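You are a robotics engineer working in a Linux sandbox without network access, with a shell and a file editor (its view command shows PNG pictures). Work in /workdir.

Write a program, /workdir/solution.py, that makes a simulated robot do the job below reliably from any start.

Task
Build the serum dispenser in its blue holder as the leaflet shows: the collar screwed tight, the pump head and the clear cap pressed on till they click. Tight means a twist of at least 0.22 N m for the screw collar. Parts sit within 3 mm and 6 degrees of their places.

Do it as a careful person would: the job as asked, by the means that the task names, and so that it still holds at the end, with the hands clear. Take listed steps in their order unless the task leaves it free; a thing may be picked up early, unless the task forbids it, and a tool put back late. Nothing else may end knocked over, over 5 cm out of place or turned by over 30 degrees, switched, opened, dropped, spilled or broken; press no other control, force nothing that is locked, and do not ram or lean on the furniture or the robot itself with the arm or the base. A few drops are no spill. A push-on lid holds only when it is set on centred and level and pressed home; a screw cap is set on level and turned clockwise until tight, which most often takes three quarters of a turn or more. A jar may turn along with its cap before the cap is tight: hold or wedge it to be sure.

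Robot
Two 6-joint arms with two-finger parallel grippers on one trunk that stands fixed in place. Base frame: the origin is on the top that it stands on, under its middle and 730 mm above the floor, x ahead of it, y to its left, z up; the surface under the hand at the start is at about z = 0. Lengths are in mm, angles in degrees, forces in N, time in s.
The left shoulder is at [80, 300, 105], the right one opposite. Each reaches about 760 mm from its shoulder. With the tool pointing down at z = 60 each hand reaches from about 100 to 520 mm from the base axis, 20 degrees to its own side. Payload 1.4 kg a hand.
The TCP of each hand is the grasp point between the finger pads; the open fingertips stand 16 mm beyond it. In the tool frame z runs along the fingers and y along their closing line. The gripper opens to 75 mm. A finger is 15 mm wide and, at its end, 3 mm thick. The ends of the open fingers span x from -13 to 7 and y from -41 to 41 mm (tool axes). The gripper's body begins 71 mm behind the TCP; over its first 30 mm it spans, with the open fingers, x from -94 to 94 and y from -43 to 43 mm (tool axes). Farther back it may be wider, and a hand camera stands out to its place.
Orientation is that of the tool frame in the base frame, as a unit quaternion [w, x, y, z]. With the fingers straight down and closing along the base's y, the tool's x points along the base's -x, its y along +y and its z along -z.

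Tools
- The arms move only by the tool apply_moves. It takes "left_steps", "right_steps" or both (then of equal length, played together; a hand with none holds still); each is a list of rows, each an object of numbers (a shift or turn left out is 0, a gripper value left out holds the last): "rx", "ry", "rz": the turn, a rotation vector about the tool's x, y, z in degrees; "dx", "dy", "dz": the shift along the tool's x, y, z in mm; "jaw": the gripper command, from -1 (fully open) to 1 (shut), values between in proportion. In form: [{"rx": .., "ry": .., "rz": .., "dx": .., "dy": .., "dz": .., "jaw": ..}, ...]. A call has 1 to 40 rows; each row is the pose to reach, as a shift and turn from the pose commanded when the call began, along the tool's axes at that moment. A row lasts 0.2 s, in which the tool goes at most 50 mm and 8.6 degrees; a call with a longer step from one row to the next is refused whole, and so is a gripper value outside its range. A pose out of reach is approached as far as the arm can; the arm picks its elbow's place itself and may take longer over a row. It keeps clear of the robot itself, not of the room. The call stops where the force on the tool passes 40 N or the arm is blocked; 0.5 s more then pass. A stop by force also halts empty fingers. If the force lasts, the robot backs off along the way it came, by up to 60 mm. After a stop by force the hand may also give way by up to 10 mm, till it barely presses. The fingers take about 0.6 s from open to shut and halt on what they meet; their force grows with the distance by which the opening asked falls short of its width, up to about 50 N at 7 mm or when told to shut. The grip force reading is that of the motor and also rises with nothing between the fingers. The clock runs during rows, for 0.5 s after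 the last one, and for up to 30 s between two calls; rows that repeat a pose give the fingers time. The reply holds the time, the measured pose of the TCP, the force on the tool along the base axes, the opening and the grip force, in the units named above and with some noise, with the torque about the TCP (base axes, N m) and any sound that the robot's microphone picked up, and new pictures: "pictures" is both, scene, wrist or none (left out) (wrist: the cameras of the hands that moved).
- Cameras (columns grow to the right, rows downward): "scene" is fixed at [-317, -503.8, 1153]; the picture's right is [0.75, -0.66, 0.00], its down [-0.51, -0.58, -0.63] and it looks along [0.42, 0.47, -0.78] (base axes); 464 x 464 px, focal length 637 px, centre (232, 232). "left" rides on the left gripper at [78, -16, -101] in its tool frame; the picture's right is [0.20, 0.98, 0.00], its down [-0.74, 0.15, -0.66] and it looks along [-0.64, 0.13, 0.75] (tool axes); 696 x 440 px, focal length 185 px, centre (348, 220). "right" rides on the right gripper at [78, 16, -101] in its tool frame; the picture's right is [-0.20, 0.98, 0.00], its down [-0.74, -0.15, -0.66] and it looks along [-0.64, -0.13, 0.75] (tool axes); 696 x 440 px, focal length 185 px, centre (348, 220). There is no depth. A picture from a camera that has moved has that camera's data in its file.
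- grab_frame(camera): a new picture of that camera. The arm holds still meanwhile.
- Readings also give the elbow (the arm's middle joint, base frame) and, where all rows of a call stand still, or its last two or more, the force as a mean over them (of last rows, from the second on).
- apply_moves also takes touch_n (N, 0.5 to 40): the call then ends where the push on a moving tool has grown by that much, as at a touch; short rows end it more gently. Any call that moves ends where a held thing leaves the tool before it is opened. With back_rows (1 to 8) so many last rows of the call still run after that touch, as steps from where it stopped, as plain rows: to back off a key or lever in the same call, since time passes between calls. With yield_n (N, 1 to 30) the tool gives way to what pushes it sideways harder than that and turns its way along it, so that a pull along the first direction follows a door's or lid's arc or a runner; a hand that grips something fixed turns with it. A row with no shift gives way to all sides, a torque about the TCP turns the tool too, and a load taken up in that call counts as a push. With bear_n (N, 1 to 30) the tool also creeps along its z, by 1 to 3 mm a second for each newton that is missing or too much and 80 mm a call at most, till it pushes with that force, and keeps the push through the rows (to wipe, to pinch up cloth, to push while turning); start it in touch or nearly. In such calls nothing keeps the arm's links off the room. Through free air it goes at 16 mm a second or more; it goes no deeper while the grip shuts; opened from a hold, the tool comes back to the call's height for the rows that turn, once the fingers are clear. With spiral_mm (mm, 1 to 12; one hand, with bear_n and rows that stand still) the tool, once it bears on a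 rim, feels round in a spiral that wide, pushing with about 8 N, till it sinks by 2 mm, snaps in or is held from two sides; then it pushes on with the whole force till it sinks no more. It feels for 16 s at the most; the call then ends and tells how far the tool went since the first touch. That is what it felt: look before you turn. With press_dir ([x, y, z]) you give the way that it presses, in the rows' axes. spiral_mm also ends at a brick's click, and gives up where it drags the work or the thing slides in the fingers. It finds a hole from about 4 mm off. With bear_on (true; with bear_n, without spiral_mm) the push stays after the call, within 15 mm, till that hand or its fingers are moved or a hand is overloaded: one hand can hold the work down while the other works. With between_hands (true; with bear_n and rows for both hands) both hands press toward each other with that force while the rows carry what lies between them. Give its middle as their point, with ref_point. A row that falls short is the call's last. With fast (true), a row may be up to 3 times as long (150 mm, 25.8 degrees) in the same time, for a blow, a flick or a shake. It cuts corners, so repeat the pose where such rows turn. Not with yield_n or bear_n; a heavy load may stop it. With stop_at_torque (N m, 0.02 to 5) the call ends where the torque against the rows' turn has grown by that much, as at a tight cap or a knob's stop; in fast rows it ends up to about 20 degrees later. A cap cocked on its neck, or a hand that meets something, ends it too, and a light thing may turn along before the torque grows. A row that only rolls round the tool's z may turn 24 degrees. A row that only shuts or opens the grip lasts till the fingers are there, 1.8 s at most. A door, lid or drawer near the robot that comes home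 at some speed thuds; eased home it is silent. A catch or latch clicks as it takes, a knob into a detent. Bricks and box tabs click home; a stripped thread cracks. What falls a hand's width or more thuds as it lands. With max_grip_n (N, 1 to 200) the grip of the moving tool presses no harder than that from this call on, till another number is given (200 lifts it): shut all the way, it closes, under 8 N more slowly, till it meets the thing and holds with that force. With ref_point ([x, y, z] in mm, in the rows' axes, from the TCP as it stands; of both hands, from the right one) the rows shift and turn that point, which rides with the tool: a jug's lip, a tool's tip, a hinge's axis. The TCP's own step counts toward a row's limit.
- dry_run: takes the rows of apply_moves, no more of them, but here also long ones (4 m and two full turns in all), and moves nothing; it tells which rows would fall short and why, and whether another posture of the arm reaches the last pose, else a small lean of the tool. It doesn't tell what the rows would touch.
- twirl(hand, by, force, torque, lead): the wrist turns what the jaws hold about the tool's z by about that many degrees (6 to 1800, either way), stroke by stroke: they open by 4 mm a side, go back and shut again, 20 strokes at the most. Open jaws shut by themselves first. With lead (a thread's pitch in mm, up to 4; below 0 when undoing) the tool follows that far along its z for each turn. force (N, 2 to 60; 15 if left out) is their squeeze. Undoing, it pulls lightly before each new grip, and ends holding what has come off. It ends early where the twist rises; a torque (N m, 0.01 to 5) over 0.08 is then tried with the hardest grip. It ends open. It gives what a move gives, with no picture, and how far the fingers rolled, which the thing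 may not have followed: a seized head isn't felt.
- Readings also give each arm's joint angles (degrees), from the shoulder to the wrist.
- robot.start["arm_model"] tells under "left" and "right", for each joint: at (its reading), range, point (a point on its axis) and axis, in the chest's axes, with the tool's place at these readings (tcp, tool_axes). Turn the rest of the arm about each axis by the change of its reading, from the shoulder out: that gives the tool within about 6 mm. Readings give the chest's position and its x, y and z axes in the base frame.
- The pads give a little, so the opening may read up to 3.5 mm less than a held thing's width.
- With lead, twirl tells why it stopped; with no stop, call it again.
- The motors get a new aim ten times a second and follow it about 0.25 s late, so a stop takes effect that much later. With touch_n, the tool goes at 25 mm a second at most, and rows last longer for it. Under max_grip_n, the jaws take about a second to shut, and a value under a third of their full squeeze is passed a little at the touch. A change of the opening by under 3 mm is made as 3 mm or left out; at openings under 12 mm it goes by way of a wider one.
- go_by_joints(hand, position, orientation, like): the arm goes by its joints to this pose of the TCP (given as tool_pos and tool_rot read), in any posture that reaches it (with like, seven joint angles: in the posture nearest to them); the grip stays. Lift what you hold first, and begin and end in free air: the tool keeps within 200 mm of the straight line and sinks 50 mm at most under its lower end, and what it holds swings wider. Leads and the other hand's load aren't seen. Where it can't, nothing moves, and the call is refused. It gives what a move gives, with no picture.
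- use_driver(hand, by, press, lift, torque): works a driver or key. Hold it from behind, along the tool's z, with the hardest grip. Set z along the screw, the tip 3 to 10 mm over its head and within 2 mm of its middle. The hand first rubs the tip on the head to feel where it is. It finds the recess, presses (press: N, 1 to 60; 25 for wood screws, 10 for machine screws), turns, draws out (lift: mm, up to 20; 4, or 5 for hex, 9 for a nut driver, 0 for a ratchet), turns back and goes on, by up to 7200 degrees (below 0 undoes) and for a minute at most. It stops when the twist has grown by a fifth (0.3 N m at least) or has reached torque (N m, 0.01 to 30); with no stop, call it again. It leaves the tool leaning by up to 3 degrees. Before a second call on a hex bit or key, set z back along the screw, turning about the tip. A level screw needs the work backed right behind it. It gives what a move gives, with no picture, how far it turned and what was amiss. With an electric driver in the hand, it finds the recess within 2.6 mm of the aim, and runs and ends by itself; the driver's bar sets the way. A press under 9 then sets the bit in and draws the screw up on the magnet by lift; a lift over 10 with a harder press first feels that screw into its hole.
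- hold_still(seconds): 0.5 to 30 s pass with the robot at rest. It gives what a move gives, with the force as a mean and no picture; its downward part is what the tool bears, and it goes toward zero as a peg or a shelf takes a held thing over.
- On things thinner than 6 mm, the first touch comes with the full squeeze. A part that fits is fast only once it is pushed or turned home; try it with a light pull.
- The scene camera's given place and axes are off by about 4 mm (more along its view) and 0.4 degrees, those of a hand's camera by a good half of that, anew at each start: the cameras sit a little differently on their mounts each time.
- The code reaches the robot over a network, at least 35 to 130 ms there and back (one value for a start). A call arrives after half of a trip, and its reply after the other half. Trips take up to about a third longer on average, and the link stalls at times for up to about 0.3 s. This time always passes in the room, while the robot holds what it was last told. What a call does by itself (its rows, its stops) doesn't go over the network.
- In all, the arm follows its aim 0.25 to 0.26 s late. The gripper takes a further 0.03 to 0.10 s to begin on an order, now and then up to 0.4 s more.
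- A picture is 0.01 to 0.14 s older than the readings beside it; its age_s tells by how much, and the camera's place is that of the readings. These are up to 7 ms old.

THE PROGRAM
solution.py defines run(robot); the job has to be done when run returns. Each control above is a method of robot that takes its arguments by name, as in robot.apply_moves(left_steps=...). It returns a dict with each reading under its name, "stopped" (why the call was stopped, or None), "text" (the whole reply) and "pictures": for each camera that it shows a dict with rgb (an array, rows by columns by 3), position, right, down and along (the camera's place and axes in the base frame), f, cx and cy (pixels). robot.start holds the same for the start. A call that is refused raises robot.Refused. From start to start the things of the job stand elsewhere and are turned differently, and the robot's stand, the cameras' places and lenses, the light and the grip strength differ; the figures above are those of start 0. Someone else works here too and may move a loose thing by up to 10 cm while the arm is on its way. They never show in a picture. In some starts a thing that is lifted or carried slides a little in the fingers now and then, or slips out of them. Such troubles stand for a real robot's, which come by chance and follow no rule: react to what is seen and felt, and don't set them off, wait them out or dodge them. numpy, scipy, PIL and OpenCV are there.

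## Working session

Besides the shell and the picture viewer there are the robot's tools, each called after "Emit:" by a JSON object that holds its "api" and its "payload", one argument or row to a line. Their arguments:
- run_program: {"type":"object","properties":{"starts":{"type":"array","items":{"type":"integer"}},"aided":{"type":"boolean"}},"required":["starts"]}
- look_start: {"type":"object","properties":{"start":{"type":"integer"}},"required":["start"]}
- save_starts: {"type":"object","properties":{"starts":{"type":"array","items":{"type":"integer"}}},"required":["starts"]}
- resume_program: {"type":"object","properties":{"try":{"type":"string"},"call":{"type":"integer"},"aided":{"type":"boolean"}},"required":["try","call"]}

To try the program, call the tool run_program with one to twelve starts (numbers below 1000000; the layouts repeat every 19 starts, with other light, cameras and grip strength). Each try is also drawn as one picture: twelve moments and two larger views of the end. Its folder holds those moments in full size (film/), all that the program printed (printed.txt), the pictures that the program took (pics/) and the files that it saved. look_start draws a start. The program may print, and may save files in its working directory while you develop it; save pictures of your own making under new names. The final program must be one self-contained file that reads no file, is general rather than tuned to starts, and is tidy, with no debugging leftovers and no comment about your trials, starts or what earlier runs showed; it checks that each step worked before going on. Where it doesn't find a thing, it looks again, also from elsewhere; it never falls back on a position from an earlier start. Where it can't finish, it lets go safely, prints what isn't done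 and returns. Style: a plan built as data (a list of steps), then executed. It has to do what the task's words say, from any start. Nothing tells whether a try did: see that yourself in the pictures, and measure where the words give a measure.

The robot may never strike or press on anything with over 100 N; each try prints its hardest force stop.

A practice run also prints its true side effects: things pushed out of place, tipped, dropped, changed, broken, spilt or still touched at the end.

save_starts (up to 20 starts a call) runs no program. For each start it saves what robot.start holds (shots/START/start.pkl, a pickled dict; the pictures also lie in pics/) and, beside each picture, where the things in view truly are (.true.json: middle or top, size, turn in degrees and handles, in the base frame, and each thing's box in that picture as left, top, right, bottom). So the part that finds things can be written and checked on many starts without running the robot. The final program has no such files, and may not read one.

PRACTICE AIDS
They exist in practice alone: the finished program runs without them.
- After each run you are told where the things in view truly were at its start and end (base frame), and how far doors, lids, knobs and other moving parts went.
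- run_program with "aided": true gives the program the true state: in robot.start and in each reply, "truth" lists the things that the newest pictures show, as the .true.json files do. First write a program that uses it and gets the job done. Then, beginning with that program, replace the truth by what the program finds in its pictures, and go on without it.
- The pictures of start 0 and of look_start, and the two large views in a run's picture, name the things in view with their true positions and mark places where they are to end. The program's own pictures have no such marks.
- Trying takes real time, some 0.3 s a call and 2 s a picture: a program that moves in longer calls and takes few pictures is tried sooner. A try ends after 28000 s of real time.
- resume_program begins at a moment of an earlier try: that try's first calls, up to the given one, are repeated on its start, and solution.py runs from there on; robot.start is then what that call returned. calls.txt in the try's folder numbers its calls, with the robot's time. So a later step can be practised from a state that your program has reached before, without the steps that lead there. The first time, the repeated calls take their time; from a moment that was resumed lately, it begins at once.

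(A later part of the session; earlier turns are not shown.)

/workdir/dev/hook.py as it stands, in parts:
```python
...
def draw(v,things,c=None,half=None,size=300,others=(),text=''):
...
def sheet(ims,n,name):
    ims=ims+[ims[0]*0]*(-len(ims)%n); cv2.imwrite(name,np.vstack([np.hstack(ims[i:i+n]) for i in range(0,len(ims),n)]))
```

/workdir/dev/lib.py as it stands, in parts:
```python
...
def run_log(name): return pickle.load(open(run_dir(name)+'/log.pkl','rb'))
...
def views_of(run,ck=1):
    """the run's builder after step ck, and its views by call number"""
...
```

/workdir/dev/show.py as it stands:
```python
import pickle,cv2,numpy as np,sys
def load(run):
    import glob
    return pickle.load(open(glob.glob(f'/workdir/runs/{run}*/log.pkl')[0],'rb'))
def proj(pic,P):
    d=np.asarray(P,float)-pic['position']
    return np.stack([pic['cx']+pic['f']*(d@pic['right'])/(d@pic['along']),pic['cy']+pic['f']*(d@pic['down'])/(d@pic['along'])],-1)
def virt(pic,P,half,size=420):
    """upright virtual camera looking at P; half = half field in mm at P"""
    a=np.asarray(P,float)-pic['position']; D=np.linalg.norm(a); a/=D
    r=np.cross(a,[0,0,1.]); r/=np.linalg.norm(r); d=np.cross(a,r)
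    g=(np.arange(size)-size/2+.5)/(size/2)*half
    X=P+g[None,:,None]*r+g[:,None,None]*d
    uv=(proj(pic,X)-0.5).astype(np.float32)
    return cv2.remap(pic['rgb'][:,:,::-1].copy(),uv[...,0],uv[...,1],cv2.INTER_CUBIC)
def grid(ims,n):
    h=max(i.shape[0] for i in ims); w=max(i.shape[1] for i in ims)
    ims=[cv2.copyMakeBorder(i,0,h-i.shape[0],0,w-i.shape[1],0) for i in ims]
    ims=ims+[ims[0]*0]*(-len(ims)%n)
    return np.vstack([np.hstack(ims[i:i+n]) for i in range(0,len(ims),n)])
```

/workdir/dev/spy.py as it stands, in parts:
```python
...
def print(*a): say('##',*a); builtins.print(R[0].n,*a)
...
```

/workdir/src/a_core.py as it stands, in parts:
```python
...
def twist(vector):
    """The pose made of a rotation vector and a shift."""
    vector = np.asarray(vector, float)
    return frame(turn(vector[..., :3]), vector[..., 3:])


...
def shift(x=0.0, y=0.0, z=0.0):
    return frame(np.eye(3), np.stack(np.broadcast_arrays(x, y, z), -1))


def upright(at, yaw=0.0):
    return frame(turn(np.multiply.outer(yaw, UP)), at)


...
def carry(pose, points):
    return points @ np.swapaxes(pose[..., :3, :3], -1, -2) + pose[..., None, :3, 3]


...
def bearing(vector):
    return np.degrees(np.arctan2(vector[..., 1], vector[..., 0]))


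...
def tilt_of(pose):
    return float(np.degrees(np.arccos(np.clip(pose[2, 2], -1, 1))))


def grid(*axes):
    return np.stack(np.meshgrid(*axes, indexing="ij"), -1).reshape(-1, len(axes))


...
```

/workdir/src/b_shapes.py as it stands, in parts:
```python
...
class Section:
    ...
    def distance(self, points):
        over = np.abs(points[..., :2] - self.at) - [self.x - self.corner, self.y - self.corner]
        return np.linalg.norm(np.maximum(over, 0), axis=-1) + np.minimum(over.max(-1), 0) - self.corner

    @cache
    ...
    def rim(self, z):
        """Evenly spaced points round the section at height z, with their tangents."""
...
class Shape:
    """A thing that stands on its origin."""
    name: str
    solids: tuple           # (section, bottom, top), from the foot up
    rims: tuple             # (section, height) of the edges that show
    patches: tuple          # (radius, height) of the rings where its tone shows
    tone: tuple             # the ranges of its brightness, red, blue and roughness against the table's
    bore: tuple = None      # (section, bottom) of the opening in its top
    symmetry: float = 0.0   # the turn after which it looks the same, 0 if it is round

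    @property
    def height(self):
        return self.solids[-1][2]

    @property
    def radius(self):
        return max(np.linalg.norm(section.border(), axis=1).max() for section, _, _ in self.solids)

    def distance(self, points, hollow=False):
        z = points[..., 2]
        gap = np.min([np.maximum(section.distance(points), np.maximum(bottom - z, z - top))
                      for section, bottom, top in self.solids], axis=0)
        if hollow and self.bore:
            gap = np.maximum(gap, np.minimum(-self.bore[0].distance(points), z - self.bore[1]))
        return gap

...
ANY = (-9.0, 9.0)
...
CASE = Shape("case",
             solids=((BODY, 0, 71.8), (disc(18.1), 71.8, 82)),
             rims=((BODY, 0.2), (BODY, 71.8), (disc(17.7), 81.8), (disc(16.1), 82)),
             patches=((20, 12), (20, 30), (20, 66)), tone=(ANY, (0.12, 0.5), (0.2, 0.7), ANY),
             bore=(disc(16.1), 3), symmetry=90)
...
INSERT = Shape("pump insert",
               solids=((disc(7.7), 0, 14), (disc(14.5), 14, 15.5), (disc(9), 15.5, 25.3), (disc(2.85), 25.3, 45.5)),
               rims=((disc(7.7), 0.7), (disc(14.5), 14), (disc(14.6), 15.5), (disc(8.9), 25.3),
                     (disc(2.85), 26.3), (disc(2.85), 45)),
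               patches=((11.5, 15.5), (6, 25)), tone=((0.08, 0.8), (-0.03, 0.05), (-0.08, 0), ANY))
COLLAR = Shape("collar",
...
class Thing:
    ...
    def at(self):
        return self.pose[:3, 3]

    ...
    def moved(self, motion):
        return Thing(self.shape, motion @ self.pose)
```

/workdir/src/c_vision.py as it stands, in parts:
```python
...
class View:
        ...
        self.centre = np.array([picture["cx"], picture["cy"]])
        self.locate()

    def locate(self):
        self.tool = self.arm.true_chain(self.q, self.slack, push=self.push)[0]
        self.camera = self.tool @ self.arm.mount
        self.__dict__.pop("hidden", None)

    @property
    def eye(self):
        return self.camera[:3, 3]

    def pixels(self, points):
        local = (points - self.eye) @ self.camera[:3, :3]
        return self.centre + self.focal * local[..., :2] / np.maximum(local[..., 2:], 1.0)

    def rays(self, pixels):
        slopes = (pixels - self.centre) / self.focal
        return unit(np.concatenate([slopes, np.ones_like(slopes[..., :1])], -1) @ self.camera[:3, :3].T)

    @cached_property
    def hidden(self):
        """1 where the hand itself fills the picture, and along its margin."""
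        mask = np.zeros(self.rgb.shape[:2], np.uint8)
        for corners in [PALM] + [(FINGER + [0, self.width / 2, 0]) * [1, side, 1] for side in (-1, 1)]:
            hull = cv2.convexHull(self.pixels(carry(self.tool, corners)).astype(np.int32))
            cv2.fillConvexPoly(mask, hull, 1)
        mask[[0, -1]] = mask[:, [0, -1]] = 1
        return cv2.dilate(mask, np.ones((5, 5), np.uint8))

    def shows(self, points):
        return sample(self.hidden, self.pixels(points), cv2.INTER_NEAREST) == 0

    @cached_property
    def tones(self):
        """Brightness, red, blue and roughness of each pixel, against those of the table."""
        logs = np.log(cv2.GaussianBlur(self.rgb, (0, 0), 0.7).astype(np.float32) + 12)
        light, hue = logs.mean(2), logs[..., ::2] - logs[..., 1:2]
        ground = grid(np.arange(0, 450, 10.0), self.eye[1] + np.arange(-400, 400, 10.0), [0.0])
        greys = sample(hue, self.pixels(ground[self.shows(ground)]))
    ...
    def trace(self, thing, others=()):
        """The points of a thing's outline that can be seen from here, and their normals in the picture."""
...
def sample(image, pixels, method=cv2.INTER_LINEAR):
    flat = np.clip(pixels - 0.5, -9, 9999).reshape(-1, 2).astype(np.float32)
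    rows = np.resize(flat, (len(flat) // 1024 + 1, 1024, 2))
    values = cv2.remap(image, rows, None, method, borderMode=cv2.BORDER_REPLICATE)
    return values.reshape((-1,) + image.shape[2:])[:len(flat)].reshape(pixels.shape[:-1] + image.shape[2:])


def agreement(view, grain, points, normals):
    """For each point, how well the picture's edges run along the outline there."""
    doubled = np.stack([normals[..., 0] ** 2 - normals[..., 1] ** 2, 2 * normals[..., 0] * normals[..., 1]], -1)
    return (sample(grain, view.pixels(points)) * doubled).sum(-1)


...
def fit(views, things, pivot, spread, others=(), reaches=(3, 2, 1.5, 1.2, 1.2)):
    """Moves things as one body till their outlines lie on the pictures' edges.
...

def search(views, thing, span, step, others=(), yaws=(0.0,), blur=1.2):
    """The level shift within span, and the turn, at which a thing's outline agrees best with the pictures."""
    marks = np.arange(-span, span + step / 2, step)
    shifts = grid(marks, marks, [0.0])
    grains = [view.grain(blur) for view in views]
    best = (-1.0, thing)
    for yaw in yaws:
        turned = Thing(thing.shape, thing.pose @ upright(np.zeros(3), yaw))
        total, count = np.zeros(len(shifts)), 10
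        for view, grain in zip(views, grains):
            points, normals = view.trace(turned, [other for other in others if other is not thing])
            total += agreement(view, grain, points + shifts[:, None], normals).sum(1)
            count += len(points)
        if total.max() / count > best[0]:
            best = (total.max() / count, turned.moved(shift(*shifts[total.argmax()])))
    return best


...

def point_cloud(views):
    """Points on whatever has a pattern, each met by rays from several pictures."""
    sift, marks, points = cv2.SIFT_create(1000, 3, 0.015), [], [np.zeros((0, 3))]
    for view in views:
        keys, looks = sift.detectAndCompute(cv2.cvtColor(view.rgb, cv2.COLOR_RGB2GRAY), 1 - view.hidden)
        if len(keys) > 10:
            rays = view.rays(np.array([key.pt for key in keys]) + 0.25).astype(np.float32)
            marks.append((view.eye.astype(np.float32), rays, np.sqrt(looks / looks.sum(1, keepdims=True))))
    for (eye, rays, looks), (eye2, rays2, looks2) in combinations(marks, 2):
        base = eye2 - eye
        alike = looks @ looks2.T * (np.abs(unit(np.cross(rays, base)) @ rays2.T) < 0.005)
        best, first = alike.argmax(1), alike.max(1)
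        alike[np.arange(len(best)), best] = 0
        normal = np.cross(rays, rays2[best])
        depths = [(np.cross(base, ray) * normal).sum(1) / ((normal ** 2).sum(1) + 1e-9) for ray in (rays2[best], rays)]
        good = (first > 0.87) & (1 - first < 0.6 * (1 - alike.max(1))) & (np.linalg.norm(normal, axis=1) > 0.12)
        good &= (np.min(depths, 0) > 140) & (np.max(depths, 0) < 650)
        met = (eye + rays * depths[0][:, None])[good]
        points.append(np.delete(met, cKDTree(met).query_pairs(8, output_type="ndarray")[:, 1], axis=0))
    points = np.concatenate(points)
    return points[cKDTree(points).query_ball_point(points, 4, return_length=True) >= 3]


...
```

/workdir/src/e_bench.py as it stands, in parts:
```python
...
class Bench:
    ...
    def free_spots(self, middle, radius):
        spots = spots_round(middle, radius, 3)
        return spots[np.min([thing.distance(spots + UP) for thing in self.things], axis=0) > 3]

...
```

```bash
cd /workdir && rm -rf dev/src_bak2 && cp -r src dev/src_bak2 && python3 - <<'EOF'
import re
def sub(path, a, b, n=1):
    s=open(path).read(); assert s.count(a)>=1,(path,a); open(path,'w').write(s.replace(a,b) if n==0 else s.replace(a,b,n))
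B='src/b_shapes.py'
sub(B,'''    symmetry: float = 0.0   # the turn after which it looks the same, 0 if it is round
''','''    symmetry: float = 0.0   # the turn after which it looks the same, 0 if it is round
    tilts: tuple = (90.0,)  # at which it can lie on its side
''')
sub(B,'''    def distance(self, points, hollow=False):
        z = points[..., 2]
''','''    @cached_property
    def corners(self):
        return np.concatenate([section.rim(z)[0] for section, *ends in self.solids for z in ends])

    def resting(self, tilt):
        """Its pose on the table with its middle over the origin and its top leaning toward x by that much."""
        pose = twist([0, tilt, 0, 0, 0, 0]) @ shift(z=-self.height / 2)
        return shift(z=-carry(pose, self.corners)[:, 2].min()) @ pose

    def distance(self, points, hollow=False):
        z = points[..., 2]
''')
sub(B,'''tone=((0.08, 0.8), (-0.03, 0.05), (-0.08, 0), ANY))''','''tone=((0.08, 0.8), (-0.03, 0.05), (-0.08, 0), ANY),
               tilts=(64.0, 111.0))''')
sub(B,'''    def distance(self, points, hollow=False):
        return self.shape.distance((points''','''    @property
    def spot(self):
        return self.middle * [1, 1, 0]

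    @property
    def lies(self):
        return tilt_of(self.pose) > 30

    @property
    def symmetry(self):
        return 360.0 if self.lies else self.shape.symmetry

    def distance(self, points, hollow=False):
        return self.shape.distance((points''')
C='src/c_vision.py'
s=open(C).read()
a=s.index('def search('); b=s.index('def point_cloud')
new='''def fit_on_table(views, thing, others, spread):
    """Slides a thing over the table onto the pictures' edges; gives it as moved, and the fit."""
    seen = fit(views, [thing], shift(*thing.spot), [0, 0, 4 if thing.symmetry else 0, spread, spread, 0], others)
    return thing.moved(seen.motion), seen


def search(views, thing, span, step, others=(), yaws=(0.0,), blur=1.2):
    """The level shift within span, and the turn, at which a thing's outline agrees best with the pictures."""
    marks = np.arange(-span, span + step / 2, step)
    shifts = grid(marks, marks, [0.0])
    grains = [view.grain(blur) for view in views]
    best = (-1.0, thing)
    for yaw in yaws:
        turned = thing.moved(upright(thing.spot, yaw) @ shift(*-thing.spot))
        total, count = np.zeros(len(shifts)), 10
        for view, grain in zip(views, grains):
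            points, normals = view.trace(turned, [other for other in others if other is not thing])
            total += agreement(view, grain, points + shifts[:, None], normals).sum(1)
            count += len(points)
        if total.max() / count > best[0]:
            best = (total.max() / count, turned.moved(shift(*shifts[total.argmax()])))
    return best


def tone_scores(views, shape, poses):
    """For each pose of a shape, how much the pictures show its tone there and not beside it."""
    inside = [(r * np.cos(a), r * np.sin(a), z) for r, z in shape.patches for a in (-0.8, 0, 0.8)]
    wide, height = 4 + 1.2 * shape.radius, shape.height
    beside = [(0, side * wide, height * share) for side in (-1, 1) for share in (0.25, 0.75)]
    from_top, from_foot = (inside + beside + [(side, 0, 0), (-side, 0, height)] for side in (wide, -wide))
    middles = poses[..., :3, 3] + height / 2 * poses[..., :3, 2]
    total, weight = np.zeros(poses.shape[:-2]), np.full(poses.shape[:-2], 0.3)
    for view in views:
        seen = view.shows(middles)
        away = np.einsum("ni,nij->nj", view.eye - middles[seen], poses[seen][:, :3, :3])
        marks = np.where(away[:, 2, None, None] > 0, from_top, from_foot)
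        points = carry(poses[seen] @ upright(np.zeros(3), bearing(away)), marks)
        likeness, shown = sample(view.likeness(shape), view.pixels(points)), view.shows(points)
        trust = shown.mean(1) ** 2 * np.minimum(1, (240 / np.linalg.norm(away, axis=1)) ** 2)
        total[seen] += trust * (likeness[:, :len(inside)].mean(1) - likeness[:, len(inside):].mean(1))
        weight[seen] += trust
    return total / weight


def best_spots(scores, spots, apart, count):
    scores = scores.copy()
    for _ in range(count):
        best = scores.argmax()
        if scores[best] < 0.1:
            break
        yield spots[best], scores[best]
        scores[np.linalg.norm(spots - spots[best], axis=1) < apart] = 0


def closest(views, thing, count):
    shown = [view for view in views if view.shows(thing.middle) and np.linalg.norm(view.eye - thing.at) < 480]
    return sorted(shown, key=lambda view: np.linalg.norm(view.eye - thing.at))[:count]


def find(views, shape, tilt, spots, others=()):
    """The likeliest things of that shape that rest at that tilt on the spots, each with its score."""
    model = Thing(shape, shape.resting(tilt))
    yaws = np.arange(0, 360 if model.lies else 1, 30.0)
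    tones = np.max([tone_scores(views, shape, upright(spots, yaw) @ model.pose) for yaw in yaws], axis=0)
    for spot, tone in best_spots(tones, spots, shape.radius + 5, 4):
        thing = model.moved(shift(*spot))
        near = closest(views, thing, 6)
        thing = search(near, thing, 9 if model.lies else 6, 1.5, others, np.arange(0, model.symmetry or 1, 7.5))[1]
        thing = fit_on_table(near, thing, others, 3)[0]
        yield tone * search(near, thing, 0, 1, others, blur=0.5)[0], thing


'''
open(C,'w').write(s[:a]+new+s[b:])
EOF
cat > dev/l1.py <<'EOF'
from lib import *
def off(b,run):
    L=run_log(run); T={}
    for n,kw,r in L[:51]:
        for t in r.get('truth') or []: T[t['name']]=t
    return T
ims=[]
for run,sh,a,c,ck in (('030_start6',CASE,76,101,1),('030_start15',CASE,71,91,1),('030_start14',CASE,77,85,1),('029_start5',INSERT,179,212,3)):
    b,V=views_of(run,ck); bench=b.bench; bench.loose.pop(sh,None)
    vs=[v for k,v in V.items() if a<=k<c]; tr=[v.truth[sh] for v in vs if sh in v.truth][-1]
    print(run,[v.k for v in vs],tr)
    for n in (3,6):
        t0=time.time(); spots=bench.free_spots(np.array(tr['centre']),150)
        F=sorted([f for tilt in (0,*sh.tilts) for f in find(vs[:n],sh,tilt,spots,bench.things)],key=lambda f:-f[0])
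        print(n,round(time.time()-t0,1),[(round(s,2),round(tilt_of(t.pose)),t.spot[:2].round().tolist(),round(bearing(t.pose[:3,2]))) for s,t in F[:5]])
    t=F[0][1]
    ims+=[draw(v,[t],size=250) for v in (closest(vs,t,5)*5)[:5]]
sheet(ims,5,'v.png')
EOF
cd dev && python3 l1.py
```

```text
030_start6 [80, 82, 84, 86, 88, 92, 94, 96, 98, 100] {'name': 'square outer case', 'centre': [345.0, 34.0, 20.0], 'size': [40.0, 40.0, 82.0], 'yaw': -98.0, 'tilt': 90, 'foot_top_z': [0.0, 40.0]}
3 9.1 [(np.float64(0.42), 90, [348.0, 36.0], 32), (np.float64(0.12), 90, [350.0, 10.0], -53), (np.float64(0.1), 90, [360.0, 30.0], 91), (np.float64(0.09), 0, [336.0, 25.0], -97), (np.float64(0.08), 90, [318.0, 15.0], -144)]
6 19.9 [(np.float64(0.43), 90, [348.0, 36.0], 32), (np.float64(0.13), 90, [314.0, 38.0], 173), (np.float64(0.11), 0, [332.0, 23.0], -72), (np.float64(0.09), 90, [349.0, 10.0], -53), (np.float64(0.08), 90, [316.0, 14.0], -144)]
030_start15 [73, 75, 77, 79, 81, 83, 86, 88, 90] {'name': 'square outer case', 'centre': [359.0, 292.0, 20.0], 'size': [40.0, 40.0, 82.0], 'yaw': 47.0, 'tilt': 90, 'foot_top_z': [0.0, 40.0]}
3 8.7 [(np.float64(0.38), 90, [352.0, 294.0], 73), (np.float64(0.21), 90, [353.0, 275.0], 142), (np.float64(0.15), 90, [332.0, 252.0], 141), (np.float64(0.11), 0, [347.0, 273.0], -170), (np.float64(0.07), 90, [309.0, 263.0], 128)]
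6 14.2 [(np.float64(0.22), 90, [346.0, 285.0], -112), (np.float64(0.08), 0, [341.0, 278.0], -142), (np.float64(0.08), 90, [336.0, 268.0], -119), (np.float64(0.07), 90, [353.0, 307.0], 60), (np.float64(0.07), 90, [329.0, 283.0], 105)]
030_start14 [80, 82, 84] {'name': 'square outer case', 'centre': [323.0, -90.0, 41.0], 'size': [40.0, 40.0, 82.0], 'yaw': 41.0, 'tilt': 0, 'foot_top_z': [0.0, 82.0]}
3 8.8 [(np.float64(0.47), 0, [333.0, -93.0], -16), (np.float64(0.21), 90, [348.0, -112.0], -51), (np.float64(0.12), 0, [352.0, -118.0], -143), (np.float64(0.09), 90, [299.0, -63.0], 84), (np.float64(0.08), 90, [366.0, -152.0], -58)]
6 8.7 [(np.float64(0.47), 0, [333.0, -93.0], -16), (np.float64(0.21), 90, [348.0, -112.0], -51), (np.float64(0.12), 0, [352.0, -118.0], -143), (np.float64(0.09), 90, [299.0, -63.0], 84), (np.float64(0.08), 90, [366.0, -152.0], -58)]
029_start5 [182, 184, 186, 188, 192, 194, 196, 198, 200, 203, 205, 207, 209, 211] {'name': 'pump insert', 'centre': [80.0, -92.0, 17.0], 'size': [29.0, 29.0, 46.0], 'yaw': -76.0, 'tilt': 63, 'foot_top_z': [-11.0, 45.0]}
3 7.6 [(np.float64(0.41), 64, [74.0, -92.0], 51), (np.float64(0.24), 111, [62.0, -96.0], 164), (np.float64(0.14), 111, [58.0, -94.0], -166), (np.float64(0.14), 64, [78.0, -102.0], 16), (np.float64(0.09), 111, [30.0, 8.0], -12)]
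6 14.0 [(np.float64(0.47), 64, [74.0, -92.0], 50), (np.float64(0.33), 111, [64.0, -103.0], -134), (np.float64(0.12), 111, [26.0, 1.0], -8), (np.float64(0.1), 0, [70.0, -98.0], -93), (np.float64(0.09), 111, [25.0, -8.0], -14)]
```

View /workdir/dev/v.png

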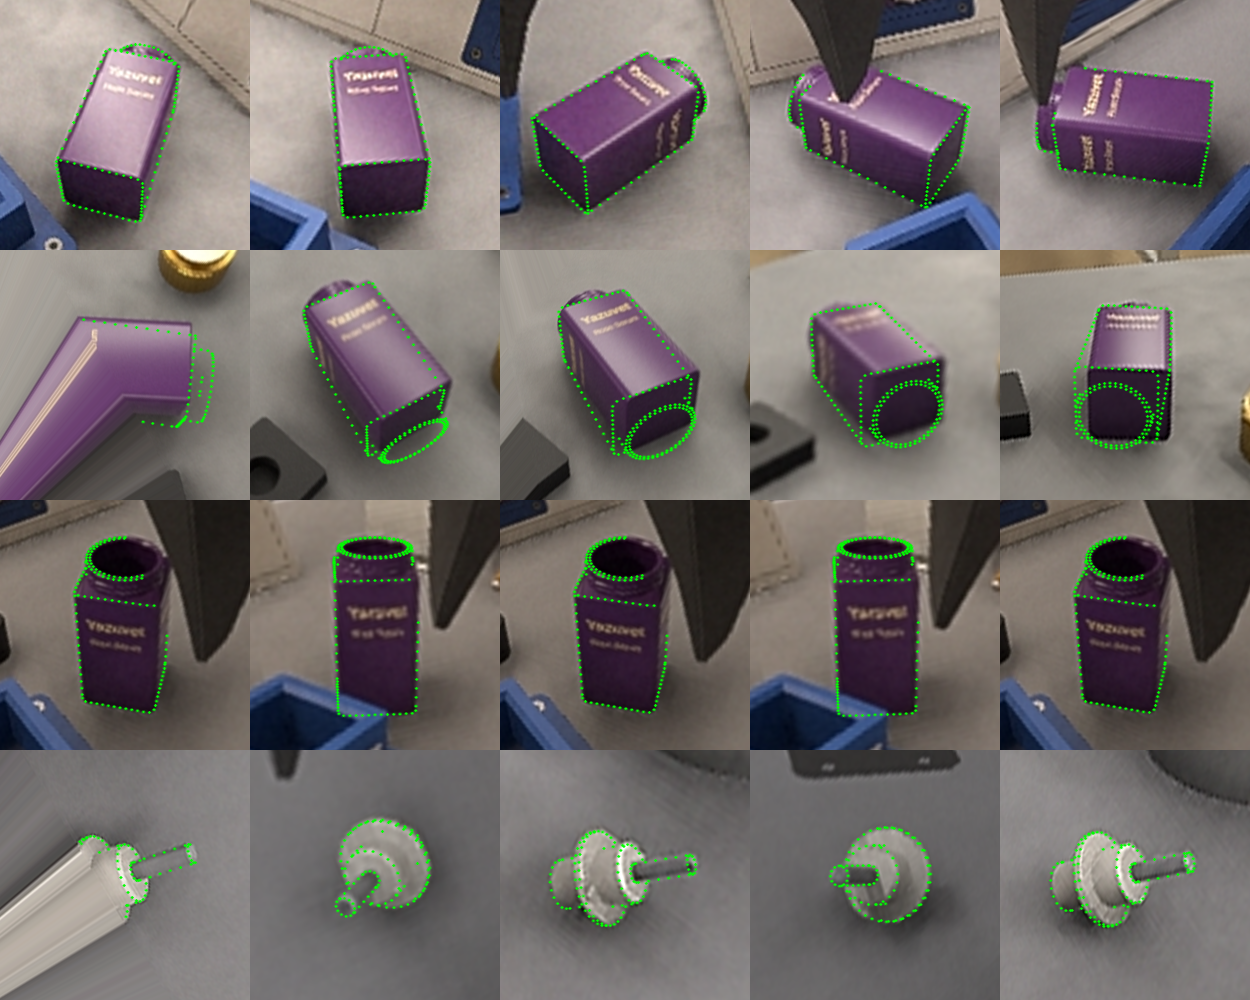

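```bash
cd /workdir && python3 - <<'EOF'
def sub(path, a, b, n=1):
    s=open(path).read(); assert s.count(a)>=1,(path,a); open(path,'w').write(s.replace(a,b) if n==0 else s.replace(a,b,n))
C='src/c_vision.py'
sub(C,'''    for spot, tone in best_spots(tones, spots, shape.radius + 5, 4):
        thing = model.moved(shift(*spot))
        near = closest(views, thing, 6)
        thing = search(near, thing, 9 if model.lies else 6, 1.5, others, np.arange(0, model.symmetry or 1, 7.5))[1]
''','''    span = max(6, shape.height / 3 * model.lies)
    for spot, tone in best_spots(tones, spots, shape.radius + span, 3 if model.lies else 4):
        thing = model.moved(shift(*spot))
        near = closest(views, thing, 6)
        thing = search(near, thing, span, 1.5, others, np.arange(0, model.symmetry or 1, 7.5))[1]
''')
EOF
cd dev && python3 -m cProfile -s cumtime l1.py | cut -c1-260 | head -45
```

```text
030_start6 [80, 82, 84, 86, 88, 92, 94, 96, 98, 100] {'name': 'square outer case', 'centre': [345.0, 34.0, 20.0], 'size': [40.0, 40.0, 82.0], 'yaw': -98.0, 'tilt': 90, 'foot_top_z': [0.0, 40.0]}
3 12.4 [(np.float64(0.42), 90, [348.0, 36.0], 32), (np.float64(0.09), 0, [336.0, 25.0], -97), (np.float64(0.05), 90, [271.0, -8.0], 103), (np.float64(0.05), 90, [354.0, 45.0], 7), (np.float64(0.04), 0, [415.0, 40.0], 78)]
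6 24.3 [(np.float64(0.43), 90, [348.0, 36.0], 32), (np.float64(0.11), 0, [332.0, 23.0], -72), (np.float64(0.05), 90, [317.0, 15.0], -145), (np.float64(0.03), 90, [371.0, 39.0], 120), (np.float64(0.02), 0, [372.0, 49.0], -16)]
030_start15 [73, 75, 77, 79, 81, 83, 86, 88, 90] {'name': 'square outer case', 'centre': [359.0, 292.0, 20.0], 'size': [40.0, 40.0, 82.0], 'yaw': 47.0, 'tilt': 90, 'foot_top_z': [0.0, 40.0]}
3 10.1 [(np.float64(0.47), 90, [352.0, 294.0], 73), (np.float64(0.22), 90, [352.0, 294.0], 73), (np.float64(0.11), 90, [332.0, 252.0], 141), (np.float64(0.11), 0, [347.0, 273.0], -170), (np.float64(0.06), 0, [320.0, 255.0], 121)]
6 17.2 [(np.float64(0.42), 90, [353.0, 294.0], 73), (np.float64(0.08), 0, [341.0, 278.0], -142), (np.float64(0.05), 90, [331.0, 251.0], 141), (np.float64(0.04), 90, [386.0, 347.0], -120), (np.float64(0.03), 0, [356.0, 306.0], -160)]
030_start14 [80, 82, 84] {'name': 'square outer case', 'centre': [323.0, -90.0, 41.0], 'size': [40.0, 40.0, 82.0], 'yaw': 41.0, 'tilt': 0, 'foot_top_z': [0.0, 82.0]}
3 9.5 [(np.float64(0.47), 0, [333.0, -93.0], -16), (np.float64(0.25), 90, [346.0, -110.0], -50), (np.float64(0.23), 90, [400.0, -216.0], -154), (np.float64(0.18), 90, [348.0, -112.0], -51), (np.float64(0.12), 0, [352.0, -118.0], -143)]
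6 9.6 [(np.float64(0.47), 0, [333.0, -93.0], -16), (np.float64(0.25), 90, [346.0, -110.0], -50), (np.float64(0.23), 90, [400.0, -216.0], -154), (np.float64(0.18), 90, [348.0, -112.0], -51), (np.float64(0.12), 0, [352.0, -118.0], -143)]
029_start5 [182, 184, 186, 188, 192, 194, 196, 198, 200, 203, 205, 207, 209, 211] {'name': 'pump insert', 'centre': [80.0, -92.0, 17.0], 'size': [29.0, 29.0, 46.0], 'yaw': -76.0, 'tilt': 63, 'foot_top_z': [-11.0, 45.0]}
3 9.0 [(np.float64(0.41), 64, [74.0, -92.0], 51), (np.float64(0.24), 111, [62.0, -96.0], 163), (np.float64(0.1), 111, [26.0, 2.0], -8), (np.float64(0.08), 64, [25.0, 19.0], -89), (np.float64(0.07), 0, [65.0, -90.0], -22)]
6 14.7 [(np.float64(0.47), 64, [74.0, -92.0], 50), (np.float64(0.33), 111, [64.0, -103.0], -133), (np.float64(0.12), 111, [26.0, 1.0], -7), (np.float64(0.1), 0, [70.0, -98.0], -93), (np.float64(0.09), 111, [42.0, 56.0], 165)]
         4436675 function calls (4407803 primitive calls) in 108.352 seconds

   Ordered by: cumulative time

   ncalls  tottime  percall  cumtime  percall filename:lineno(function)
    395/1    0.006    0.000  108.355  108.355 {built-in method builtins.exec}
        1    0.020    0.020  108.355  108.355 l1.py:1(<module>)
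       80    0.048    0.001  106.590    1.332 c_vision.py:219(find)
      124    5.598    0.045   83.733    0.675 c_vision.py:166(search)
     5960    3.978    0.001   49.277    0.008 c_vision.py:94(trace)
   243551   48.086    0.000   48.086    0.000 {method 'reduce' of 'numpy.ufunc' objects}
    13960    1.398    0.000   34.162    0.002 b_shapes.py:164(distance)
    13960    0.899    0.000   32.758    0.002 b_shapes.py:81(distance)
    41418    7.869    0.000   31.447    0.001 b_shapes.py:13(distance)
     5085    0.925    0.000   24.320    0.005 c_vision.py:115(agreement)
    14288    0.028    0.000   17.620    0.001 {method 'sum' of 'numpy.ndarray' objects}
    14288    0.013    0.000   17.592    0.001 _methods.py:49(_sum)
    48455    0.039    0.000   16.098    0.000 {method 'max' of 'numpy.ndarray' objects}
    48455    0.020    0.000   16.059    0.000 _methods.py:41(_amax)
    97324    2.032    0.000   15.702    0.000 _linalg.py:2623(norm)
      128    0.453    0.004   14.907    0.116 c_vision.py:184(tone_scores)
    28460   13.982    0.000   14.000    0.000 c_vision.py:33(pixels)
      537    7.974    0.015   11.105    0.021 c_vision.py:66(likeness)
      342    1.776    0.005   10.630    0.031 c_vision.py:71(grain)
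       62    0.001    0.000    7.802    0.126 c_vision.py:160(fit_on_table)
       62    0.095    0.002    7.794    0.126 c_vision.py:129(fit)
    15577    0.515    0.000    4.963    0.000 c_vision.py:108(sample)
    15577    2.960    0.000    2.960    0.000 {remap}
     5960    0.111    0.000    1.597    0.000 b_shapes.py:89(outline)
     7349    0.066    0.000    1.587    0.000 c_vision.py:51(shows)
    13617    0.558    0.000    1.369    0.000 b_shapes.py:34(flanks)
        4    0.007    0.002    1.080    0.270 lib.py:23(views_of)
       56    0.002    0.000    0.959    0.017 __init__.py:1(<module>)
```

```bash
cd /workdir && python3 - <<'EOF'
def sub(path, a, b, n=1):
    s=open(path).read(); assert s.count(a)>=1,(path,a); open(path,'w').write(s.replace(a,b) if n==0 else s.replace(a,b,n))
B='src/b_shapes.py'; C='src/c_vision.py'
sub(B,'''        over = np.abs(points[..., :2] - self.at) - [self.x - self.corner, self.y - self.corner]
        return np.linalg.norm(np.maximum(over, 0), axis=-1) + np.minimum(over.max(-1), 0) - self.corner
''','''        x, y = (np.abs(points[..., i] - self.at[i]) - half + self.corner for i, half in enumerate((self.x, self.y)))
        outside = np.sqrt(np.maximum(x, 0) ** 2 + np.maximum(y, 0) ** 2)
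        return outside + np.minimum(np.maximum(x, y), 0) - self.corner
''')
sub(C,'''def agreement(view, grain, points, normals):
    """For each point, how well the picture's edges run along the outline there."""
    doubled = np.stack([normals[..., 0] ** 2 - normals[..., 1] ** 2, 2 * normals[..., 0] * normals[..., 1]], -1)
    return (sample(grain, view.pixels(points)) * doubled).sum(-1)
''','''def agreement(view, grain, outlines, normals):
    """For each outline, how well the picture's edges run along it, summed over its points."""
    doubled = np.c_[normals[:, 0] ** 2 - normals[:, 1] ** 2, 2 * normals[:, 0] * normals[:, 1]]
    return np.tensordot(sample(grain, view.pixels(outlines)), doubled)
''')
sub(C,"total += agreement(view, grain, points + shifts[:, None], normals).sum(1)","total += agreement(view, grain, points + shifts[:, None], normals)")
sub(C,'''        yield tone * search(near, thing, 0, 1, others, blur=0.5)[0], thing
''','''        DBG.append((tone, float(tone_scores(near, shape, thing.pose[None])[0]), search(near, thing, 0, 1, others, blur=0.5)[0], fit_on_table(near, thing, others, 3)[1].match))
        yield tone * search(near, thing, 0, 1, others, blur=0.5)[0], thing
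''')
sub('dev/l1.py',"ims=[]\n","ims=[]; import lib; DBG=lib.DBG=[]\n")
sub('dev/l1.py',"F=sorted([f for","F=sorted([(*f,DBG[-1]) for")
sub('dev/l1.py',"""        print(n,round(time.time()-t0,1),[(round(s,2),round(tilt_of(t.pose)),t.spot[:2].round().tolist(),round(bearing(t.pose[:3,2]))) for s,t in F[:5]])""","""        print(n,round(time.time()-t0,1))
        for s,t,d in F[:4]: print('   %.2f'%s,round(tilt_of(t.pose)),t.spot[:2].round(),round(bearing(t.pose[:3,2])),np.array(d))""")
EOF
cd dev && python3 l1.py | cut -c1-160
```

```text
030_start6 [80, 82, 84, 86, 88, 92, 94, 96, 98, 100] {'name': 'square outer case', 'centre': [345.0, 34.0, 20.0], 'size': [40.0, 40.0, 82.0], 'yaw': -98.0, 'til
3 10.1
   0.42 90 [348.  36.] 32 [0.76 0.66 0.56 0.68]
   0.09 0 [336.  25.] -97 [0.61 0.52 0.15 0.37]
   0.05 90 [271.  -8.] 103 [ 0.26 -0.04  0.18  0.26]
   0.05 90 [354.  45.] 7 [0.34 0.38 0.14 0.33]
6 19.1
   0.43 90 [348.  36.] 32 [0.7  0.65 0.61 0.78]
   0.11 0 [332.  23.] -72 [0.64 0.62 0.17 0.36]
   0.05 90 [317.  15.] -145 [0.26 0.37 0.2  0.32]
   0.03 90 [371.  39.] 120 [0.3  0.21 0.1  0.34]
030_start15 [73, 75, 77, 79, 81, 83, 86, 88, 90] {'name': 'square outer case', 'centre': [359.0, 292.0, 20.0], 'size': [40.0, 40.0, 82.0], 'yaw': 47.0, 'tilt': 
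3 7.3
   0.47 90 [352. 294.] 73 [0.65 0.52 0.73 0.78]
   0.22 90 [352. 294.] 73 [0.3  0.52 0.73 0.78]
   0.11 90 [332. 252.] 141 [0.38 0.24 0.29 0.29]
   0.11 0 [347. 273.] -170 [0.64 0.51 0.17 0.19]
6 12.5
   0.42 90 [353. 294.] 73 [0.57 0.53 0.73 0.8 ]
   0.08 0 [341. 278.] -142 [0.71 0.59 0.11 0.15]
   0.05 90 [331. 251.] 141 [0.29 0.05 0.18 0.17]
   0.04 90 [386. 347.] -120 [0.27 0.02 0.17 0.25]
030_start14 [80, 82, 84] {'name': 'square outer case', 'centre': [323.0, -90.0, 41.0], 'size': [40.0, 40.0, 82.0], 'yaw': 41.0, 'tilt': 0, 'foot_top_z': [0.0, 8
3 6.6
   0.47 0 [333. -93.] -16 [0.74 0.73 0.63 0.77]
   0.25 90 [ 346. -110.] -50 [0.55 0.44 0.45 0.56]
   0.23 90 [ 400. -216.] -154 [0.42 0.08 0.54 0.78]
   0.18 90 [ 348. -112.] -51 [0.44 0.4  0.41 0.59]
6 6.2
   0.47 0 [333. -93.] -16 [0.74 0.73 0.63 0.77]
   0.25 90 [ 346. -110.] -50 [0.55 0.44 0.45 0.56]
   0.23 90 [ 400. -216.] -154 [0.42 0.08 0.54 0.78]
   0.18 90 [ 348. -112.] -51 [0.44 0.4  0.41 0.59]
029_start5 [182, 184, 186, 188, 192, 194, 196, 198, 200, 203, 205, 207, 209, 211] {'name': 'pump insert', 'centre': [80.0, -92.0, 17.0], 'size': [29.0, 29.0, 46
3 6.2
   0.41 64 [ 74. -92.] 51 [0.73 0.69 0.55 0.79]
   0.24 111 [ 62. -96.] 163 [0.73 0.63 0.33 0.62]
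   0.10 111 [26.  2.] -8 [0.5  0.39 0.19 0.32]
   0.08 64 [25. 19.] -89 [0.5  0.29 0.16 0.39]
6 10.5
   0.47 64 [ 74. -92.] 50 [0.83 0.82 0.57 0.79]
   0.33 111 [  64. -103.] -133 [0.82 0.7  0.4  0.59]
   0.12 111 [26.  1.] -7 [0.48 0.37 0.26 0.3 ]
   0.10 0 [ 70. -98.] -93 [0.73 0.69 0.14 0.38]
```

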